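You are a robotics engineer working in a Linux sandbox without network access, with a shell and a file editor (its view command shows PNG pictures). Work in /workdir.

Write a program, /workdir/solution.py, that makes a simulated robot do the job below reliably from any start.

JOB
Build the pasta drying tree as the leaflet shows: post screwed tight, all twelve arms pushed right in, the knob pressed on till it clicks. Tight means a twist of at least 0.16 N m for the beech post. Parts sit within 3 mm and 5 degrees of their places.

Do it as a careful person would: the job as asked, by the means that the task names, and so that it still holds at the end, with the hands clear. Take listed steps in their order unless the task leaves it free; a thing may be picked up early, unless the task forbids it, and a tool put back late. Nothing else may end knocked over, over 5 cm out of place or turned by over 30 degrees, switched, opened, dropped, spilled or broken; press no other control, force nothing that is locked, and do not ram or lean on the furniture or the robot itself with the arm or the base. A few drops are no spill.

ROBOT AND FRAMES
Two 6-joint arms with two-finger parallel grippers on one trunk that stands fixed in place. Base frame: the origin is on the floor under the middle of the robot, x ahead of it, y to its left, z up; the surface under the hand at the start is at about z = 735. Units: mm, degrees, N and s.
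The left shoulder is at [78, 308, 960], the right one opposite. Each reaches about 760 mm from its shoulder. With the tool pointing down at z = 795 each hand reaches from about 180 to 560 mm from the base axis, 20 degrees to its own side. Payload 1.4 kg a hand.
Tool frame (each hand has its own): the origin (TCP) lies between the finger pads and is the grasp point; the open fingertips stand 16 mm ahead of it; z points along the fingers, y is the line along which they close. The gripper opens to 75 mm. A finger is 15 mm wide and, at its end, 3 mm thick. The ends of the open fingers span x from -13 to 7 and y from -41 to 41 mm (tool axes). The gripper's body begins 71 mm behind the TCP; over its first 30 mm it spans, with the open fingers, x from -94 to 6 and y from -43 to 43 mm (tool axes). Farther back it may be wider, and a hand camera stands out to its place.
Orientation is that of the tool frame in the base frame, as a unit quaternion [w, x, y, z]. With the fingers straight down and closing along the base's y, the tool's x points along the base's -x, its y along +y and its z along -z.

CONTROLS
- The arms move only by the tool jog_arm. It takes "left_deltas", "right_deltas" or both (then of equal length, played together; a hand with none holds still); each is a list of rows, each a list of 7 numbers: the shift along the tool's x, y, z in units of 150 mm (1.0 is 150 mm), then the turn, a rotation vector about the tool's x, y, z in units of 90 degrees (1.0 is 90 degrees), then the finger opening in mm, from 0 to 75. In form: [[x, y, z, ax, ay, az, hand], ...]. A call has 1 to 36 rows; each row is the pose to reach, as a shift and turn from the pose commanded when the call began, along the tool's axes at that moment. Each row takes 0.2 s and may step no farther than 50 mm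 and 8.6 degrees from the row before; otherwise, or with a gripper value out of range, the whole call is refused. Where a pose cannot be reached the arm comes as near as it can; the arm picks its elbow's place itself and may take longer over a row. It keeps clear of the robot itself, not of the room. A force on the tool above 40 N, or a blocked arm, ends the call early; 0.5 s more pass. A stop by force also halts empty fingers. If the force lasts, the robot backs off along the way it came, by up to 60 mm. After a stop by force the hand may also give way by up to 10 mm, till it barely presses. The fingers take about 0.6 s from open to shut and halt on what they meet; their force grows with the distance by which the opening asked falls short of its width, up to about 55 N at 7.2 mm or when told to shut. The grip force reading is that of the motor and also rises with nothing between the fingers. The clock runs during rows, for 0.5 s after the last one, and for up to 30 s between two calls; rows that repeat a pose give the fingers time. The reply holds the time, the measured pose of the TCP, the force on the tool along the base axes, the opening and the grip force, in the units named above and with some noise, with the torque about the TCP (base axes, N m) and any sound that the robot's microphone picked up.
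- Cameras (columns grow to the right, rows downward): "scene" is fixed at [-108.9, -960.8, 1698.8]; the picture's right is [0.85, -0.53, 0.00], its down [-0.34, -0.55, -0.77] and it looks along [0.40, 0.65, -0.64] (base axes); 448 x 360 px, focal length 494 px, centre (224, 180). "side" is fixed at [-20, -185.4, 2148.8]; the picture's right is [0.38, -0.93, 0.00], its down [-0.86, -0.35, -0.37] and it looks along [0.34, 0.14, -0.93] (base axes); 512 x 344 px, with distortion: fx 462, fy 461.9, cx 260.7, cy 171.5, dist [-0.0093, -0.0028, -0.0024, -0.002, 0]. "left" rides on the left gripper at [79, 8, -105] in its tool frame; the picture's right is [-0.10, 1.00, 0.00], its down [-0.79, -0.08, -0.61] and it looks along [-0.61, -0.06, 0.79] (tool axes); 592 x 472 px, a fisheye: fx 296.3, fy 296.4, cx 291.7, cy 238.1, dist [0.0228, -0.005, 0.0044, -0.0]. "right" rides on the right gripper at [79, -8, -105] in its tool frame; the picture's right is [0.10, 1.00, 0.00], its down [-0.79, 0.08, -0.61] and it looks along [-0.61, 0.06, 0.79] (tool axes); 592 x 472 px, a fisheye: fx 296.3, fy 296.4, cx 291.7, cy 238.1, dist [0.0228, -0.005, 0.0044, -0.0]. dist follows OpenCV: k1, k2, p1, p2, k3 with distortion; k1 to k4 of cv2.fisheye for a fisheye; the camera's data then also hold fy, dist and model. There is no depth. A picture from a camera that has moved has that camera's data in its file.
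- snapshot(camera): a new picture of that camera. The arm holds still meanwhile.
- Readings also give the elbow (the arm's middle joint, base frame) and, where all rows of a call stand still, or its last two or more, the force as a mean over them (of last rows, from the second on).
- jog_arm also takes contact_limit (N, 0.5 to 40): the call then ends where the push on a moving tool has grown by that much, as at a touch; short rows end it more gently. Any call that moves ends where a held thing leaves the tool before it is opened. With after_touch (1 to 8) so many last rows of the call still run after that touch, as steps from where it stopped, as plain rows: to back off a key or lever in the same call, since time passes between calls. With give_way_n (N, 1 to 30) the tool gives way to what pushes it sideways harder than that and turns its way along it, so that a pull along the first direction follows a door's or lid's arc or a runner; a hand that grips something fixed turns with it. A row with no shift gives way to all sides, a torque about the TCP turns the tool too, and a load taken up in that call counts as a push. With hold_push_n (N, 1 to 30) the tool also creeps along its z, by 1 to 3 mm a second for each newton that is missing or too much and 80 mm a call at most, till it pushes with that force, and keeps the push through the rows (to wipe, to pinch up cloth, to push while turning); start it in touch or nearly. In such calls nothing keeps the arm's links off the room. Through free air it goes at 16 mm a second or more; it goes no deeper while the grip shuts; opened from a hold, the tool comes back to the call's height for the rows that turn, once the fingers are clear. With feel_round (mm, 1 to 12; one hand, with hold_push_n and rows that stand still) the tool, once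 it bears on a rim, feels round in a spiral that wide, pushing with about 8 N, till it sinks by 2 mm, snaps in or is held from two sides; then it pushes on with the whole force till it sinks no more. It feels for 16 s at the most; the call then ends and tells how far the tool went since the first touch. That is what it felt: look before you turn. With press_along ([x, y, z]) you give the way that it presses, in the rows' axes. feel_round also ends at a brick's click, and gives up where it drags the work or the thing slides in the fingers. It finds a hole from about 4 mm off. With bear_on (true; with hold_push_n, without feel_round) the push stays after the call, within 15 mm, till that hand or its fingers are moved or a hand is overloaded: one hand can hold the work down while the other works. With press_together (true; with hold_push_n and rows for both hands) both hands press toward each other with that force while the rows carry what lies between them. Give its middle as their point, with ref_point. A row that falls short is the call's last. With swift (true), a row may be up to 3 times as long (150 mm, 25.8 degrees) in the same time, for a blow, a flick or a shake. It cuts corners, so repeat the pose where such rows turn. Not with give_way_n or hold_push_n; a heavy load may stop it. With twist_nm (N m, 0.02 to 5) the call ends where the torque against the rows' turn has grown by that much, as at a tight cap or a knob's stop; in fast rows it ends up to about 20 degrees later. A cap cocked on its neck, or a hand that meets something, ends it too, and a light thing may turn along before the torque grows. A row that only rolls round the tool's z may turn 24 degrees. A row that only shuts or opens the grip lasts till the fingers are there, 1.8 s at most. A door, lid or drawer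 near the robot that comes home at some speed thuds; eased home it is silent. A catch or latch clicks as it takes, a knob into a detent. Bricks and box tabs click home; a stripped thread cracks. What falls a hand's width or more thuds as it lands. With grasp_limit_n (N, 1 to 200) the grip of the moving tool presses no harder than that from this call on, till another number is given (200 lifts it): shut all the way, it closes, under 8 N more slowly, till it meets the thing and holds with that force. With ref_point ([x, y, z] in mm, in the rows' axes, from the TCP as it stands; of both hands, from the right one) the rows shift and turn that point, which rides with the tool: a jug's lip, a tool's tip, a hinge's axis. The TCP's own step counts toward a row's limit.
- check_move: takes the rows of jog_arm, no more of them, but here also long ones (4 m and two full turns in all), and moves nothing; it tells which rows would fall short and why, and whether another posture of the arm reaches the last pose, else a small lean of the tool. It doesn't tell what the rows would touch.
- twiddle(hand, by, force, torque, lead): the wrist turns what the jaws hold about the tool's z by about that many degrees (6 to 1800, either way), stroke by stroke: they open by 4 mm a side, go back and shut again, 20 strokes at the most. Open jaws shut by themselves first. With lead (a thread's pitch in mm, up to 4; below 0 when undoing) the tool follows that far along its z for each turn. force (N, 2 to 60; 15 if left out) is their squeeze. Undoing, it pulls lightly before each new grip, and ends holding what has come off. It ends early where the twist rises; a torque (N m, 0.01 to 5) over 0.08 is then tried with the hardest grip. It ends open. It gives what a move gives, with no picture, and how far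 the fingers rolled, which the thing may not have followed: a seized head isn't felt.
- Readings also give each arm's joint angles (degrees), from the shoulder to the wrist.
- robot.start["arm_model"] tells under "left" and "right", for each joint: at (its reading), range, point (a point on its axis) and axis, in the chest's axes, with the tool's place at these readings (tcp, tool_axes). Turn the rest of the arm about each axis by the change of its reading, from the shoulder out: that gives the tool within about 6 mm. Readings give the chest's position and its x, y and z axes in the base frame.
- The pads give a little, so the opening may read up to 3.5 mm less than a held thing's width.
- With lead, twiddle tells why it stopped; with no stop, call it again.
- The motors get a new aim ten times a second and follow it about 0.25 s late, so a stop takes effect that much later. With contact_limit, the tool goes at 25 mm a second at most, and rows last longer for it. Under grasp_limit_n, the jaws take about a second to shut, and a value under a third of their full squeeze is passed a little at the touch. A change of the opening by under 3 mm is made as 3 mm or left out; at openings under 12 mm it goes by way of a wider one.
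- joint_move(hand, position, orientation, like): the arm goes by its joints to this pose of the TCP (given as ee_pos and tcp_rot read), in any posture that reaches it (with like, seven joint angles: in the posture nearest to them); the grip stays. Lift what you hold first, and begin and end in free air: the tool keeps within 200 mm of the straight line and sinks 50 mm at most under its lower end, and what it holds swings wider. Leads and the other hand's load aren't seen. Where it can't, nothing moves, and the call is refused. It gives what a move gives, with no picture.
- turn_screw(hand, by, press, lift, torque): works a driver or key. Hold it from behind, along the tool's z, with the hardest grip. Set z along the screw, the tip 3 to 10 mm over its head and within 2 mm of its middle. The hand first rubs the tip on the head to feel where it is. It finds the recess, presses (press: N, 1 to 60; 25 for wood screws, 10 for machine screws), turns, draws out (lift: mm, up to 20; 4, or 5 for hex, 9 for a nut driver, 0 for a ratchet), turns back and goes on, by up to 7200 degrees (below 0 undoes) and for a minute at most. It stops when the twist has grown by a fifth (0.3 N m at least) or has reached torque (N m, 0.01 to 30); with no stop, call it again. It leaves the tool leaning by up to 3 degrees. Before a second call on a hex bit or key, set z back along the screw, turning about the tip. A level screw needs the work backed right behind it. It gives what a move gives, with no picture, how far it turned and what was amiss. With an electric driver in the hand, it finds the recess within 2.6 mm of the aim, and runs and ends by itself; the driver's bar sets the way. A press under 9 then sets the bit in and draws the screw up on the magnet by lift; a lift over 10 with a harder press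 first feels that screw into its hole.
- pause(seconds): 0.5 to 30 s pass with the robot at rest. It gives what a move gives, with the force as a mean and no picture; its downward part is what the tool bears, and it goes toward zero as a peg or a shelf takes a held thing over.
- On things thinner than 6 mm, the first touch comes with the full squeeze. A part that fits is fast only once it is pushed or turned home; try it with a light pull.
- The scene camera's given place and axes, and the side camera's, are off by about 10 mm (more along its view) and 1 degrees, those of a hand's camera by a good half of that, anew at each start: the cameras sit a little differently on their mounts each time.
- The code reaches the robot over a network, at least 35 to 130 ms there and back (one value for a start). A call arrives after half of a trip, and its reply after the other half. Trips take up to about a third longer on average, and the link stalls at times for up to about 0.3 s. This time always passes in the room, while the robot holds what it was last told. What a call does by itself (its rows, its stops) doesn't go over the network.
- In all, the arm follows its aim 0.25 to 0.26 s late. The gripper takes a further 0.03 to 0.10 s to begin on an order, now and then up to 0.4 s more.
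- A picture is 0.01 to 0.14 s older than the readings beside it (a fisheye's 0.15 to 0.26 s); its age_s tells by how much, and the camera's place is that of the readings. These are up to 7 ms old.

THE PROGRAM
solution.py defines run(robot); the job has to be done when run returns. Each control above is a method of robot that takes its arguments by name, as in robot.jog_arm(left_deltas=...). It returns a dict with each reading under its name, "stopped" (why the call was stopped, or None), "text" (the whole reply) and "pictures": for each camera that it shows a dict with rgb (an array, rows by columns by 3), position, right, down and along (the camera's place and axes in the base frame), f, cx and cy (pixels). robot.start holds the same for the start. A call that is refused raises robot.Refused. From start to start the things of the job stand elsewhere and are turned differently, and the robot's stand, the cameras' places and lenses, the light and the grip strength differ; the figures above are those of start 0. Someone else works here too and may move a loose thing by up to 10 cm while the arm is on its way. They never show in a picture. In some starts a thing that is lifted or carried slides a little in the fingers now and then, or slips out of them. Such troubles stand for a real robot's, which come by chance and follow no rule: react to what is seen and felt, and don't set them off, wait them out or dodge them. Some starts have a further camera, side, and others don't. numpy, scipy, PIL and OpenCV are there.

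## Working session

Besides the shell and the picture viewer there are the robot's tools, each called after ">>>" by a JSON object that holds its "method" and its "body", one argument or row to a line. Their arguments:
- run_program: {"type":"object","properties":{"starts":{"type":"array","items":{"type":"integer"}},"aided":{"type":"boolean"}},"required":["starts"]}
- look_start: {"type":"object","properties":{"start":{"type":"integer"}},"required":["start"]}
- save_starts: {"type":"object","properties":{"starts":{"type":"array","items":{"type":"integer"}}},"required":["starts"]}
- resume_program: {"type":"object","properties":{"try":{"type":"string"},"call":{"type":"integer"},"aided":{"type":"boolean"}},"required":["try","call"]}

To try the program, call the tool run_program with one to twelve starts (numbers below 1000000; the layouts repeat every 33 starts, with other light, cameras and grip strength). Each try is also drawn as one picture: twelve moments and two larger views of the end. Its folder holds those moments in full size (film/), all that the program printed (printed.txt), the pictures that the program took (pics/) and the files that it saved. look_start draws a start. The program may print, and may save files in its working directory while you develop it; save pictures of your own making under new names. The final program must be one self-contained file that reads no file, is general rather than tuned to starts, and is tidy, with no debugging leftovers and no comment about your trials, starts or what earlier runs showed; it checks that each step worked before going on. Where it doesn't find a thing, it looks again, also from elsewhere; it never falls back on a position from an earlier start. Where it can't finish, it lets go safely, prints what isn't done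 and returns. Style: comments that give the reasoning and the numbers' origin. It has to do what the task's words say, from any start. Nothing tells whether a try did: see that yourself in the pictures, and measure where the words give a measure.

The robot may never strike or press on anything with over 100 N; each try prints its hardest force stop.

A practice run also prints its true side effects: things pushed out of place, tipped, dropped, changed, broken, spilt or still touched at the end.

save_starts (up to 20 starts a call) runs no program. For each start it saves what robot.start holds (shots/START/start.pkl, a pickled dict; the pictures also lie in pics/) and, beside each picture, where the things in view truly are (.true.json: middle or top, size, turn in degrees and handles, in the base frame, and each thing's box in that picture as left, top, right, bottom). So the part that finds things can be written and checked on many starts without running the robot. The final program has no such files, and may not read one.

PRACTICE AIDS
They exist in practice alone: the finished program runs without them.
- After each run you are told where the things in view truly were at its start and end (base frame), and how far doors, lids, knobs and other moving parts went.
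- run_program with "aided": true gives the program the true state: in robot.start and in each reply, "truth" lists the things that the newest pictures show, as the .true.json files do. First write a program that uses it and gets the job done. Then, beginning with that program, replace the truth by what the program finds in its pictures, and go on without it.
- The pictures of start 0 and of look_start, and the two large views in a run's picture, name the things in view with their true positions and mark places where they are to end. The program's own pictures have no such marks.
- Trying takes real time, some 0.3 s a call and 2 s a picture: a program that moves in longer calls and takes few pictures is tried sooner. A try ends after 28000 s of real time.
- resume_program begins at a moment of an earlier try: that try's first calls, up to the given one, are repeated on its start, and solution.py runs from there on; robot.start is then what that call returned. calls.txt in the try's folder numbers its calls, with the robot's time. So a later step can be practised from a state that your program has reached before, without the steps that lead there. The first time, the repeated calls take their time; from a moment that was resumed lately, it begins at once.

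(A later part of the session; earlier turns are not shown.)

```bash
cd /workdir && cat > /tmp/ed.py <<'E'
from sub import sub
s=open('src/p6_arms.py').read()
a=s.index('    def stand_out(self, view, dowel, hole):'); b=s.index('    def push_in(self, hole, force):')
new='''    def measure_arms(self, views):
        """For each hole, how far its arm stands out; infinite where no arm is seen.

        The chamfered ends look up to 1.5 mm longer than they are, so the arms' median counts as 0.
        """
        tree, whole = self.tree, self.tree.frame
        for hole, dowel in zip(HOLES, self.fitted):
            guesses = [tree.pose @ in_hole(*hole, depth) @ frame(spin(0, swing))
                       for depth in np.arange(HOLE_DEPTH, 2, -1.5) for swing in (-3, -1, 1, 3)]
            self.put(dowel, likeliest(dowel, guesses, views), np.ones(6) / 4)
            self.loosen(dowel, [0, 0, 1.5, 1.5, 0.6, 0], dowel.pose)
        dbg("guessed", np.array([place(inv(tree.pose @ in_hole(*h)) @ d.pose)[2] for h, d in zip(HOLES, self.fitted)]).round(1))  #D
        tree.frame = whole[len(self.fitted):]   # for these fits each arm counts as a thing of its own
        self.things += self.fitted
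        fits = self.review(views, tree, *self.fitted)[1:]
        self.retire(*self.fitted)
        tree.frame = whole
        out = [place(inv(tree.pose @ in_hole(*hole)) @ dowel.pose)[2] if fit > GONE else np.inf
               for hole, dowel, fit in zip(HOLES, self.fitted, fits)]
        return dict(zip(HOLES, out - np.clip(np.median(out), 0, 1.5)))

'''
open('src/p6_arms.py','w').write(s[:a]+new+s[b:])
sub(6,'''            self.dowels.remove(dowel)
''','''            self.dowels.remove(dowel)
            self.fitted.append(dowel)
''')
sub(5,'''        self.checks, self.proud = CHECKS''','''        self.fitted = []                        # and those that are
        self.checks, self.proud = CHECKS''')
sub(5,'''self.put(thing, max(guesses, key=lambda pose: sum(v.likeness(thing, pose) for v in views)), spread)''','''self.put(thing, likeliest(thing, guesses, views), spread)''')
sub(5,'''            return max((pose @ frame(spin(2, turn)) for pose in poses for turn in turns if self.level or not turn),
                       key=lambda pose: sum(view.likeness(whole, pose) for view in views))
''','''            return likeliest(whole, [pose @ frame(spin(2, turn)) for pose in poses for turn in turns
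                                     if self.level or not turn], views)
''')
sub(2,'''def guess_rack(views, side):''','''def likeliest(thing, poses, views):
    return max(poses, key=lambda pose: sum(view.likeness(thing, pose) for view in views))


def guess_rack(views, side):''')
sub('t_arms.py',"E.append(a) if a[0] in('ends','end') else 0","E.append(a) if a[0]=='guessed' else 0\n        if not m[3]: job.fitted=[job.add('dowel',G.DOWEL) for _ in H]; job.retire(*job.fitted)")
sub('t_arms.py',"'views',*np.isfinite(E[-1][1]).sum(1),","'guess',*E[-1][1].round().astype(int),")
E
python3 /tmp/ed.py; (python3 t_arms.py runs/023* runs/022* runs/021* runs/020* runs/019* runs/018* > /tmp/a1.txt 2>&1 &  python3 t_arms.py runs/017* > /tmp/a2.txt 2>&1; wait); cat /tmp/a1.txt /tmp/a2.txt | cut -c1-200
```

```text
023_start61 444 out [ 0.9 -0.   0.6  0.1  0.1  0.1  0.4  4.3  0.2  0.1  0.2  0.1] true {7: 4.3} guess 3 2 3 2 3 6 3 6 3 3 3 2
023_start61 473 out [ 0.9  0.4  0.6  0.2  0.5  0.6  0.4  4.7  0.  -0.1 -0.1 -0.3] true {7: 4.3} guess 3 3 2 2 3 6 3 6 2 3 2 0
023_start61 502 out [ 0.8  0.5  0.5  0.3 -0.3 -0.1  0.3  4.2  0.  -0.   9.5  0.1] true {7: 4.3} guess 3 2 3 3 3 3 3 8 3 3 14 8
023_start61 519 out [ 0.8  0.4  0.5  0.3  0.6  0.1  0.6  0.5  0.1 -0.4 -0.1  8.6] true {} guess 3 2 2 2 3 3 3 3 3 3 2 15
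023_start61 553 out [ 0.8  0.5  0.5  1.3 -0.3 -0.2  0.3  0.4 -0.1 -0.2 10.5 -0.3] true {} guess 3 2 3 2 3 3 3 3 2 2 15 2
023_start61 565 out [ 0.8  0.5  0.6  0.2 -0.2  0.1  0.1  0.6 -0.1 -0.1 -0.  -0.4] true {} guess 3 3 3 0 3 6 2 3 2 2 3 2
023_start61 577 out [ 1.  -0.1  0.7  0.5 -0.2  0.4  0.1  0.7 -0.6 -0.   0.3  0.1] true {} guess 3 2 6 2 3 4 2 3 2 3 6 3
023_start61 589 out [ 0.9  0.5  0.4  0.7 -0.6  0.1  0.   0.7  0.3  0.1 -0.3 -0. ] true {} guess 3 3 3 3 2 3 2 3 2 2 3 4
022_start59 292 out [ 0.3 -0.4 -0.4  0.1 -0.1  1.2] true {} guess 3 2 2 2 2 3
021_start21 274 out [-0.1  0.1  2.1  0.4 -0.2 -2.2] true {2: 2.2} guess 3 2 4 3 2 3
020_start25 239 out [-0.1  0.1] true {} guess 2 3
020_start25 345 out [-0.4  0.1 -0.2  0.   0.  -0.  -0.5  0.6] true {} guess 0 0 2 0 2 2 2 3
020_start25 359 out [-0.   0.  -0.  -0.2  0.1 -0.   0.1  0.2] true {} guess 0 0 3 0 2 2 3 3
020_start25 516 out [-0.1  0.1  0.2 -0.2 -0.3 -1.2  0.9  1.1  1.  -0.5] true {} guess 2 2 4 0 0 2 3 3 3 4
020_start25 541 out [ 0.5  0.1 -0.1 -0.3 -0.5 -1.2  1.6  0.6  0.2 -0.3] true {} guess 2 2 2 0 0 2 3 3 3 3
018_start28 374 out [ 0.1 -0.1 -0.1 -0.5 -0.   0.   0.5  3. ] true {7: 4.0} guess 2 2 2 2 2 2 3 0
018_start28 469 out [ 0.5  0.2  0.2  0.6 -0.1  0.1  0.3  4.5 -0.1  0.3] true {7: 4.3} guess 3 2 2 2 2 4 2 4 3 3
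017_start13 354 out [-2.3 13.7 -0.6  1.6] true {} guess 0 15 2 3
017_start13 514 out [-0.5 -0.2  0.2  0.2 -0.2  0.5] true {} guess 2 0 3 0 2 2
017_start13 610 out [-0.4 -0.   0.5  0.9  0.  -0.4] true {} guess 2 2 3 3 2 2
017_start13 706 out [ 0.2  0.1 14.2 -1.4 -0.2 -0.1] true {} guess 3 2 15 3 2 2
017_start13 807 out [ 0.1 -0.  -0.1  0.   0.7 -1.6] true {} guess 2 0 4 0 2 2
017_start13 911 out [ 0.2 -1.2  0.9 -0.  -0.6  0. ] true {} guess 3 0 4 2 3 2
017_start2 325 out [-2.3  0.3  0.8 -0.1] true {} guess 0 2 0 2
017_start2 489 out [ 0.3 -0.2  0.2 -0.2  0.2  0.4 -0.5 -1.1] true {} guess 2 2 2 2 2 2 0 2
017_start2 503 out [ 0.3 -0.2  0.1 -0.1  0.2  0.2 -1.6 -1. ] true {} guess 2 2 0 4 0 2 0 2
017_start2 517 out [ 0.4 -0.2  0.2 -0.2  0.3  0.4 -0.4 -0.5] true {} guess 2 0 2 0 2 2 0 2
017_start2 531 out [ 0.2 -0.3 13.4 -0.   0.   0.5 -0.6 -1.3] true {} guess 2 2 15 2 0 2 0 2
017_start2 545 out [ 0.3  0.1 -0.1  0.4 -0.1  0.6 -1.  -1.5] true {} guess 0 2 2 3 0 3 2 2
017_start26 354 out [ 0.1 -0.1] true {} guess 3 3
017_start26 460 out [-0.1  0.1] true {} guess 3 3
017_start26 519 out [-0.3  0.3] true {} guess 2 3
017_start26 541 out [-0.4  inf] true {1: 1.4} guess 2 2
017_start7 464 out [ 0.2 -0.8 -0.4 -0.   0.  -0.2 -1.3  1.   0.   0.6 -3.4  0.2] true {} guess 2 2 0 2 0 2 2 3 2 2 0 2
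```

```bash
cd /workdir && cat > /tmp/ed.py <<'E'
from sub import sub
s=open('src/p6_arms.py').read()
a=s.index('    def measure_arms(self, views):'); b=s.index('    def push_in(self, hole, force):')
new='''    def fit_arms(self, views):
        """For each hole, how far its arm seems to stand out; infinite where no arm is seen."""
        tree, whole = self.tree, self.tree.frame
        tree.frame = whole[len(self.fitted):]   # for these fits each arm counts as a thing of its own
        self.things += self.fitted
        for hole, dowel in zip(HOLES, self.fitted):
            self.put(dowel, tree.pose @ in_hole(*hole, HOLE_DEPTH - 2), np.ones(6) / 4)
            self.loosen(dowel, [0, 0, 3, 2, 0.6, 0], dowel.pose)
        fits = self.review(views, tree, *self.fitted)[1:]
        self.retire(*self.fitted)
        tree.frame = whole
        return [place(inv(tree.pose @ in_hole(*hole)) @ dowel.pose)[2] if fit > GONE else np.inf
                for hole, dowel, fit in zip(HOLES, self.fitted, fits)]

    def measure_arms(self, views):
        """How far each arm stands out, against the others: their ends all look up to 1.5 mm too long.

        Beech behind an end misleads a fit that begins with that picture, so both orders are tried.
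        """
        out = np.minimum(self.fit_arms(views), self.fit_arms(views[::-1]))
        return dict(zip(HOLES, out - np.clip(np.median(out), 0, 1.5)))

'''
open('src/p6_arms.py','w').write(s[:a]+new+s[b:])
sub('t_arms.py',"'guess',*E[-1][1].round().astype(int),","")
E
python3 /tmp/ed.py; (python3 t_arms.py runs/023* runs/022* runs/021* runs/020* runs/019* runs/018* > /tmp/a1.txt 2>&1 &  python3 t_arms.py runs/017* > /tmp/a2.txt 2>&1; wait); cat /tmp/a1.txt /tmp/a2.txt | cut -c1-200
```

```text
023_start61 444 out [ 0.9  0.1  0.6  0.2  0.1 -0.2  0.3  3.9  0.2 -0.1  0.2 -0.1] true {7: 4.3}
023_start61 473 out [ 0.9  0.3  0.6  0.1  0.4  0.   0.3  4.5 -0.  -0.3 -0.1 -0.2] true {7: 4.3}
023_start61 502 out [ 0.7  0.5  0.5  0.1 -0.4 -0.6  0.1  3.9 -0.  -0.4  0.2 -0.5] true {7: 4.3}
023_start61 519 out [-0.   0.4  0.5  0.3  0.5 -0.   0.5  0.2  0.1 -0.6 -0.  -0.5] true {}
023_start61 553 out [ 0.7  0.1  0.4  0.2 -0.4 -0.3  0.3  0.3 -0.  -0.3  0.1 -0.4] true {}
023_start61 565 out [ 0.8  0.6  0.6  0.5 -0.3 -0.3 -0.   0.3 -0.1 -0.2  0.1 -0.5] true {}
023_start61 577 out [ 0.9  0.3  0.6  0.9 -0.4 -0.3  0.   0.3 -1.1 -0.3  1.1 -0.1] true {}
023_start61 589 out [ 0.9  0.5  0.5  0.5 -0.6 -0.3 -0.   0.4 -0.2  0.  -0.4 -0.3] true {}
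022_start59 292 out [ 0.3 -0.3 -0.2 -0.1  0.1  1.4] true {}
021_start21 274 out [-0.1  0.1  2.   0.3 -0.2 -2.5] true {2: 2.2}
020_start25 239 out [-0.  0.] true {}
020_start25 345 out [-0.2  0.3 -0.2  0.2  0.2 -1.2 -0.4  0.6] true {}
020_start25 359 out [ 0.   0.  -0.2 -0.1  0.  -0.2 -0.   0.1] true {}
020_start25 516 out [-0.   0.2  0.  -0.2 -0.1 -1.1  0.7  0.9  1.  -0.5] true {}
020_start25 541 out [ 0.6  0.1 -0.1 -0.3 -0.5 -1.2  0.4  0.5  0.1 -0.6] true {}
018_start28 374 out [ 0.1 -0.2 -0.1 -0.6 -0.   0.   0.4  3.3] true {7: 4.0}
018_start28 469 out [ 0.5  0.1  0.1  0.5 -0.1 -0.4  0.3  4.4 -0.2  0. ] true {7: 4.3}
017_start13 354 out [-2.1  0.4 -0.4  1.9] true {}
017_start13 514 out [-0.4  0.2  0.  -1.6 -0.   0.6] true {}
017_start13 610 out [-0.   0.4  0.4 -0.5 -0.2  0. ] true {}
017_start13 706 out [-0.3  0.2  0.8 -1.7  1.2 -0.2] true {}
017_start13 807 out [ 0.1  0.1 -1.3  0.1 -0.1 -1.5] true {}
017_start13 911 out [ 0.1 -1.1  0.6 -0.1 -0.8  0.2] true {}
017_start2 325 out [-0.3  0.4 -0.1  0.1] true {}
017_start2 489 out [ 0.4 -0.3  0.3 -0.5  0.3  0.4 -0.9 -3.7] true {}
017_start2 503 out [ 0.4 -0.2  0.3 -0.3  0.5  0.2 -1.5 -1.1] true {}
017_start2 517 out [ 0.5 -0.2  0.3 -0.3  0.4  0.2 -0.8 -3.3] true {}
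017_start2 531 out [ 0.2 -0.5  0.2 -0.2  0.2  0.3 -0.5 -3.7] true {}
017_start2 545 out [ 0.7 -0.  -0.2  0.   0.1  0.3 -0.2 -2.2] true {}
017_start26 354 out [ 0.7 -0.7] true {}
017_start26 460 out [-0.1  0.1] true {}
017_start26 519 out [-0.2  0.2] true {}
017_start26 541 out [-0.5  inf] true {1: 1.4}
017_start7 464 out [ 0.6 -0.5  0.   0.5  0.4 -0.  -1.2  1.  -0.6 -0.  -0.2  0.7] true {}
```

```bash
cd /workdir && python3 build.py exp=ex_push.py ck='runs/022_start61/ck_*press_knob6.bin'
```

```text
runs/022_start61/ck_420_press_knob6.bin 420
```

>>> {"method": "resume_program", "body": {
  "try": "022_start61",
  "call": 420,
  "aided": true
}}

```text
start 61: the program ran to its end; ended at 833 s after 94 calls; force stops 0; side effects: none; picture: runs/024_start61/film.png
truly, at the start (base frame, mm): marble foot middle [496.0, -86.0, 752.0], turned 77.0 degrees; dowel arm middle [407.0, 319.0, 757.0], turned -26.0 degrees; dowel arm middle [390.0, 285.0, 757.0], turned -26.0 degrees; dowel arm middle [374.0, 251.0, 757.0], turned -26.0 degrees; dowel arm middle [357.0, 217.0, 757.0], turned -26.0 degrees; dowel arm middle [341.0, 182.0, 757.0], turned -26.0 degrees; dowel arm middle [324.0, 148.0, 757.0], turned -26.0 degrees; dowel arm middle [341.0, -285.0, 757.0], turned 16.0 degrees; dowel arm middle [351.0, -322.0, 757.0], turned 16.0 degrees; dowel arm middle [362.0, -359.0, 757.0], turned 16.0 degrees; dowel arm middle [372.0, -395.0, 757.0], turned 16.0 degrees; dowel arm middle [382.0, -432.0, 757.0], turned 16.0 degrees; dowel arm middle [392.0, -468.0, 757.0], turned 16.0 degrees; beech post middle [349.0, -67.0, 757.0], turned -57.0 degrees; red top knob middle [326.0, -194.0, 751.0], turned 3.0 degrees; post holder middle [277.0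, 19.0, 746.0], turned -87.0 degrees
truly, at the end (base frame, mm): marble foot middle [399.0, -64.0, 752.0], turned 48.0 degrees; dowel arm middle [451.0, -3.0, 928.0], turned -130.0 degrees; dowel arm middle [475.0, -39.0, 904.0], turned -163.0 degrees; dowel arm middle [477.0, -79.0, 880.0], turned 169.0 degrees; dowel arm middle [460.0, -115.0, 856.0], turned 140.0 degrees; dowel arm middle [376.0, 12.0, 977.0], turned 107.0 degrees; dowel arm middle [419.0, 13.0, 952.0], turned 75.0 degrees; dowel arm middle [383.0, -141.0, 952.0], turned -101.0 degrees; dowel arm middle [423.0, -139.0, 977.0], turned -73.0 degrees; dowel arm middle [323.0, -89.0, 904.0], turned 18.0 degrees; dowel arm middle [341.0, -9.0, 856.0], turned -43.0 degrees; dowel arm middle [321.0, -47.0, 880.0], turned -12.0 degrees; dowel arm middle [346.0, -123.0, 928.0], turned 48.0 degrees; beech post middle [399.0, -64.0, 884.0], turned -42.0 degrees; red top knob middle [399.0, -64.0, 1022.0], turned 141.0 degrees; arm holder middle [366.0, -375.0, 746.0], turned -75.0 degrees
The tree is built.
```

```bash
cd /workdir; grep -E "arms out|push \(|MISHAP|knob on|Mishap" runs/024_start61/dbg.txt | cut -c1-200; python3 seat.py -v runs/024_start61; W=210 ./lg.sh 024_start61 445 451 "dowel n=|rack|review" | cut -c1-250 | head -20; python3 build.py exp=ex_push.py ck='runs/022_start99/ck_*press_knob6.bin'
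```

```text
[444] arms out [ 0.7  0.1  0.5 -0.2  0.4 -0.4  0.4  3.8  0.  -0.3  0.2 -0.4]
[444] push (3, 1) [52.65  -inf] [7 0]
[461] arms out [ 0.8  0.2  0.5  0.1 -0.5 -0.7  0.2  2.  -0.9 -0.5 -0.1 -0.3]
[461] push (3, 1) [52.11  -inf] [7 0]
[478] arms out [ 0.9  0.3  0.5  0.1  0.3 -0.5  0.1 -0.  -0.2 -0.6 -0.1 -0.3]
[500] knob on [ -1.68  -0.33 240.35]
[512] arms out [ 1.   0.2  0.6  0.   0.2 -0.2 -0.   0.2 -1.  -0.9 -0.6 -0.1]
024_start61 12 r 80 80 79 80 80 80 80 79 80 79 79 79  az +2 -1 +1 -0 +0 +0 +2 +0 -3 +0 -1 -0
   (3, 0) 422:84/+2 451:82/+2 468:80/+2
[445] play r rows=11 t=718.1 at [255.3 -439.8 1041.3] lag [-1.1 -0.2 0.1 -0.1 0.2 -0.7] F [0.3 0.7 0.1] w 74.5 
[446] play l rows=2 t=719.9 at [404.6 360.5 1042.1] lag [3.5 0.9 0.7 -0.1 -0.1 -0.2] F [0.4 -1.2 -0.6] w 0.0 
[447] play l rows=16 t=723.8 at [531.8 76.8 916.6] lag [1.2 -2.6 -2. -0.2 0.1 -0.1] F [1.1 0.7 1.1] w 0.0 
[449] play l rows=15 t=727.5 at [525.3 66.9 917.1] lag [-0.1 -1. 0.2 -0. 0.5 -0.3] F [-3.8 0.5 -1.1] w 0.0 
[449] CHECKPOINT check_arms6
[450] play l rows=9 t=729.9 at [281.1 318.3 1057.2] lag [-0.2 3.9 -1.1 0.3 0.1 0.2] F [-0.6 -0.9 -0.9] w 74.5 
[450] play r rows=9 t=729.9 at [282.4 -322.8 1052.4] lag [-2.8 -0.8 1.5 -0.3 0.1 -0.4] F [1.9 -0.2 1.2] w 74.5 
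[451] TRUTH marbl[399,-64,752,48,0] dowel[452,-1,928,-129,23] dowel[475,-40,904,-163,23] dowel[477,-79,880,169,23] dowel[460,-115,856,140,23] dowel[376,12,977,107,36] dowel[419,13,952,75,23] dowel[383,-141,953,
[451] see l fingers n=70 share=1.00 m=2 res=0.09 [0.19 -0.02 -0.18 0.02 0.01 -0.01 0.08] 
runs/022_start99/ck_285_press_knob6.bin 285
```

>>> {"method": "resume_program", "body": {
  "try": "022_start99",
  "call": 285,
  "aided": true
}}

```text
start 99: the program ran to its end; ended at 598 s after 77 calls; force stops 0; side effects: none; picture: runs/025_start99/film.png
truly, at the start (base frame, mm): marble foot middle [317.0, -64.0, 752.0], turned 160.0 degrees; dowel arm middle [607.0, 360.0, 757.0], turned -27.0 degrees; dowel arm middle [590.0, 326.0, 757.0], turned -27.0 degrees; dowel arm middle [573.0, 292.0, 757.0], turned -27.0 degrees; dowel arm middle [556.0, 258.0, 757.0], turned -27.0 degrees; dowel arm middle [539.0, 224.0, 757.0], turned -27.0 degrees; dowel arm middle [522.0, 190.0, 757.0], turned -27.0 degrees; dowel arm middle [458.0, -308.0, 757.0], turned -3.0 degrees; dowel arm middle [456.0, -346.0, 757.0], turned -3.0 degrees; dowel arm middle [455.0, -384.0, 757.0], turned -3.0 degrees; dowel arm middle [453.0, -422.0, 757.0], turned -3.0 degrees; dowel arm middle [451.0, -460.0, 757.0], turned -3.0 degrees; dowel arm middle [449.0, -498.0, 757.0], turned -3.0 degrees; beech post middle [346.0, 97.0, 766.0], turned -48.0 degrees; red top knob middle [336.0, -198.0, 751.0], turned -110.0 degrees; arm holder middle [454.0, -403.0, 746.0], turned -93.0 degrees
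truly, at the end (base frame, mm): marble foot middle [389.0, 1.0, 752.0], turned -76.0 degrees; dowel arm middle [365.0, 77.0, 977.0], turned -72.0 degrees; dowel arm middle [410.0, 78.0, 952.0], turned -105.0 degrees; dowel arm middle [444.0, 59.0, 928.0], turned -134.0 degrees; dowel arm middle [466.0, 22.0, 904.0], turned -165.0 degrees; dowel arm middle [466.0, -17.0, 880.0], turned 167.0 degrees; dowel arm middle [449.0, -51.0, 856.0], turned 139.0 degrees; dowel arm middle [329.0, 54.0, 857.0], turned -41.0 degrees; dowel arm middle [312.0, 20.0, 880.0], turned -14.0 degrees; dowel arm middle [313.0, -22.0, 904.0], turned 17.0 degrees; dowel arm middle [336.0, -58.0, 928.0], turned 48.0 degrees; dowel arm middle [372.0, -76.0, 952.0], turned 78.0 degrees; dowel arm middle [412.0, -75.0, 977.0], turned 106.0 degrees; beech post middle [389.0, 1.0, 884.0], turned -43.0 degrees; red top knob middle [389.0, 1.0, 1022.0], turned 122.0 degrees; arm holder middle [454.0, -400.0, 746.0], turned -93.0 degrees
The tree is built.
```

```bash
cd /workdir; grep -E "arms out|push \(|MISHAP|knob on|Mishap" runs/025_start99/dbg.txt | cut -c1-200; python3 seat.py -v runs/025_start99; grep -E "\] play" runs/025_start99/dbg.txt | sed -n 9,14p | cut -c1-200; ls runs | tail -3
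```

```text
[309] arms out [ 0.6 -0.1  0.1 -0.3 -0.  -0.6  0.   0.5 -0.4  0.4 -0.1  2.1]
[309] push (5, 1) [53.45 48.97] [28  9]
[326] arms out [ 0.5 -0.2  0.  -0.6 -0.  -0.2  0.3  0.4 -0.3  0.1 -0.1  0.2]
[348] knob on [ -1.73  -4.15 240.2 ]
[360] arms out [ 0.9 -0.2  0.2 -0.8  0.  -0.9  0.4  0.6 -0.1  0.5  0.1  0.3]
025_start99 12 r 79 80 79 79 80 79 80 79 80 79 80 79  az +2 +2 -0 -1 -2 -0 -0 +1 -2 +1 +1 -0
   (5, 0) 287:82/+0 316:79/-0
[298] play l rows=10 t=490.6 at [ 279.4  319.  1051. ] lag [-1.   1.5  1.3  0.3  0.3  0.1] F [2.2 0.5 2.7] w 74.8   
[298] play r rows=10 t=490.6 at [ 280.7 -320.7 1053.2] lag [ 0.   0.3 -0.5 -0.3  0.1 -0.3] F [1.6 0.  1.1] w 75.0   
[301] play l rows=9 t=493.4 at [ 436.4  244.3 1045.2] lag [ 2.2 -0.2 -0.7  0.2 -0.2  0.4] F [-3.2  0.4 -1.7] w 74.8   
[301] play r rows=9 t=493.4 at [ 436.  -241.8 1047.2] lag [-0.2  1.6 -2.  -0.3  0.1 -0.4] F [-2.8 -0.4 -1.9] w 75.0   
[304] play l rows=10 t=496.4 at [ 339.4  139.6 1040.7] lag [-0.  -0.6  1.4 -0.3 -0.2 -0.7] F [ 0.6 -0.7  0.5] w 74.8   
[304] play r rows=10 t=496.4 at [ 341.6 -138.2 1042.2] lag [-1.4  0.4 -0.2  0.1 -0.2  0.5] F [2.5 2.  1.6] w 75.0   
023_start61
024_start61
025_start99
```

```bash
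cd /workdir && cp -r src src_v11 && python3 build.py final out=/tmp/final.py && wc /tmp/final.py && python3 - <<'E'
import ast,re,collections
s=open('/tmp/final.py').read(); t=ast.parse(s)
code=re.sub(r'#.*','',re.sub(r'(?s)""".*?"""','',s))
C=collections.Counter(re.findall(r'[A-Za-z_]\w*',code))
names=set()
for n in ast.walk(t):
    if isinstance(n,(ast.FunctionDef,ast.ClassDef)): names.add(n.name)
    if isinstance(n,ast.Name) and isinstance(n.ctx,ast.Store): names.add(n.id)
    if isinstance(n,ast.Attribute) and isinstance(n.ctx,ast.Store): names.add(n.attr)
    if isinstance(n,ast.arg): names.add(n.arg)
print('once',[n for n in names if C[n]<2])
for f in ast.walk(t):
    if isinstance(f,ast.FunctionDef):
        st={n.id for n in ast.walk(f) if isinstance(n,ast.Name) and isinstance(n.ctx,ast.Store)}|{a.arg for a in f.args.args}
        ld={n.id for n in ast.walk(f) if isinstance(n,ast.Name) and isinstance(n.ctx,ast.Load)}
        u=st-ld-{'_','self'}
        if u: print('unused in',f.name,u)
print('long',[(i+1,len(l)) for i,l in enumerate(s.split('\n')) if len(l)>120])
print('dbg',[l for l in s.split('\n') if re.search(r'dbg|checkpoint|#D|_tb',l)])
# default arguments that no call sets
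calls=collections.defaultdict(list)
for n in ast.walk(t):
    if isinstance(n,ast.Call):
        nm=n.func.attr if isinstance(n.func,ast.Attribute) else getattr(n.func,'id',None)
        calls[nm].append(n)
for f in ast.walk(t):
    if isinstance(f,ast.FunctionDef) and f.args.defaults and f.name!='__init__':
        A=[a.arg for a in f.args.args if a.arg!='self']
        for i,a in enumerate(A):
            if i>=len(A)-len(f.args.defaults) and not any(len(c.args)>i or any(isinstance(x,ast.Starred) for x in c.args) or any(k.arg==a for k in c.keywords) for c in calls[f.name]): print('never set',f.name,a)
E
```

```text
  2400  16054 124245 /tmp/final.py
once []
unused in guess_dowel {'height'}
long [(1082, 121), (1792, 123), (1968, 124)]
dbg []
never set glide grip
```

```bash
cd /workdir && grep -n "glide(" src/p[3-6]*.py | grep -E "grip|limit|=" | grep -v "relative=True)$" | cut -c1-170; cat > /tmp/ed.py <<'E'
from sub import sub
sub(3,'''    def glide(self, goals, pace=STEADY, relative=False, grip=None, **options):
        """Straight moves to true tool poses."""
        moves = {arm: self.rows(arm, self.line(arm, T, relative=relative), pace, grip)
                 for arm, T in goals.items()}
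        return self.play({arm: rows + rows[-1:] for arm, rows in moves.items()}, **options)
''','''    def glide(self, goals, pace=STEADY, relative=False):
        """Straight moves to true tool poses."""
        moves = {arm: self.rows(arm, self.line(arm, T, relative=relative), pace) for arm, T in goals.items()}
        return self.play({arm: rows + rows[-1:] for arm, rows in moves.items()})
''')
sub(2,'''    score, at, angle, height = max((find_bars(from_above(views, TABLE + h, known)["wood"], DOWEL_L, DOWEL_R) + (h,)
                                    for h in (DOWEL_R, RACK_H + 4)), key=lambda found: found[0])
    dbg("stray", score, at, angle, height)  #D
''','''    score, at, angle = max((find_bars(from_above(views, TABLE + h, known)["wood"], DOWEL_L, DOWEL_R)
                            for h in (DOWEL_R, RACK_H + 4)), key=lambda found: found[0])
    dbg("stray", score, at, angle)  #D
''')
sub(2,"# An arm's errors. Means and spreads are those found by fitting this model to pictures of the racks.","# An arm's errors. Means and spreads come from calibrating this model on the racks' known pattern.")
sub(3,'''            tries.append([start, *np.clip(stations, LOWEST + [4, 4, 22, 4, 15, 4], HIGHEST - [4, 4, 4, 4, 15, 4]), goal])
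''','''            stations = np.clip(stations, LOWEST + [4, 4, 22, 4, 15, 4], HIGHEST - [4, 4, 4, 4, 15, 4])
            tries.append([start, *stations, goal])
''')
s=open('src/p3_motion.py').read(); open('src/p3_motion.py','w').write(s.replace('tries','ways'))
sub(5,'''            path = np.vstack([paced(self.line(arm, seat, arm.q), 3),
                              pushing(arm, np.array([arm.reading_for(shifted(seat, by)) for by in circles]), force * way)])
''','''            circles = np.array([arm.reading_for(shifted(seat, by)) for by in circles])
            path = np.vstack([paced(self.line(arm, seat, arm.q), 3), pushing(arm, circles, force * way)])
''')
sub(5,'''            twist = self.stroke(arm, start, angle, self.homeward(angle / 10) - (not signs) * THREAD_PITCH * angle / 360 * Z)
''','''            sink = 0 if signs else THREAD_PITCH * angle / 360
            twist = self.stroke(arm, start, angle, self.homeward(angle / 10) - sink * Z)
''')
sub(5,"so later tries feel lighter","so it is next felt for lighter")
sub(5,"so it is next felt for lighter, wider and deeper.","so each repeat is lighter, wider and deeper.")
sub(6,"# Later tries aim aside, lest one error repeat itself.","# From the third time on the aim is set aside, lest one error repeat itself.")
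sub(5,"TRIES_A_STEP, MISHAPS = 6, 20                   # when to give up","MISHAPS_A_STEP, MISHAPS = 6, 20                 # when to give up")
sub(6,"TRIES_A_STEP","MISHAPS_A_STEP")
sub(6,'''        """Pushes an arm's end with the side of the shut fingers, where the wrist is softest.
''','''        """Pushes an arm's end with the side of the shut fingers, the way in which the wrist is softest.
''')
E
python3 /tmp/ed.py; python3 build.py final out=/tmp/final.py; python3 - <<'E'
import re,io,tokenize
s=open('/tmp/final.py').read()
print([l for l in s.split('\n') if len(l)>120])
for l in s.split('\n'):
    if re.search(r'\b(tr(y|ies|ial)|start \d|run[s]? |practice|truth|earlier)\b',l,re.I) and ('#' in l or '"""' in l): print(l.strip()[:150])
E
./hs.sh
```

```text
src/p3_motion.py:291:    def glide(self, goals, pace=STEADY, relative=False, grip=None, **options):
src/p3_motion.py:303:            if not late or not self.glide(late, GENTLE, relative=True):
[]
"""Runs rows of joint readings with their openings, {arm: [(q, grip), ...]}; False if cut short."""
"""Tries what was just set on with a light pull; if it has taken, the foot's 9 N keep it down.
8 body(-5, 'take/travel') 476 pics 102 cpu 4.3
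21 route(0, '') 441 pics 93 cpu 6.8
27 route(0, '') body(-3, 'take/travel') 494 pics 108 cpu 7.2
times [412, 438, 462, 572, 458, 464, 447, 544, 476, 425, 480, 514, 429, 452, 569, 436, 451, 415, 441, 488, 456, 441, 457, 435, 461, 437, 567, 494, 501, 485, 455, 420, 479]
```

```bash
cd /workdir && rm -rf src_v11 && cp -r src src_v11 && python3 build.py final && cp solution.py final_v11.py && grep -cE "dbg|checkpoint|open\(" solution.py; md5sum solution.py
```

```text
0
897e96029f1144fdb1cd700e248fd114  solution.py
```

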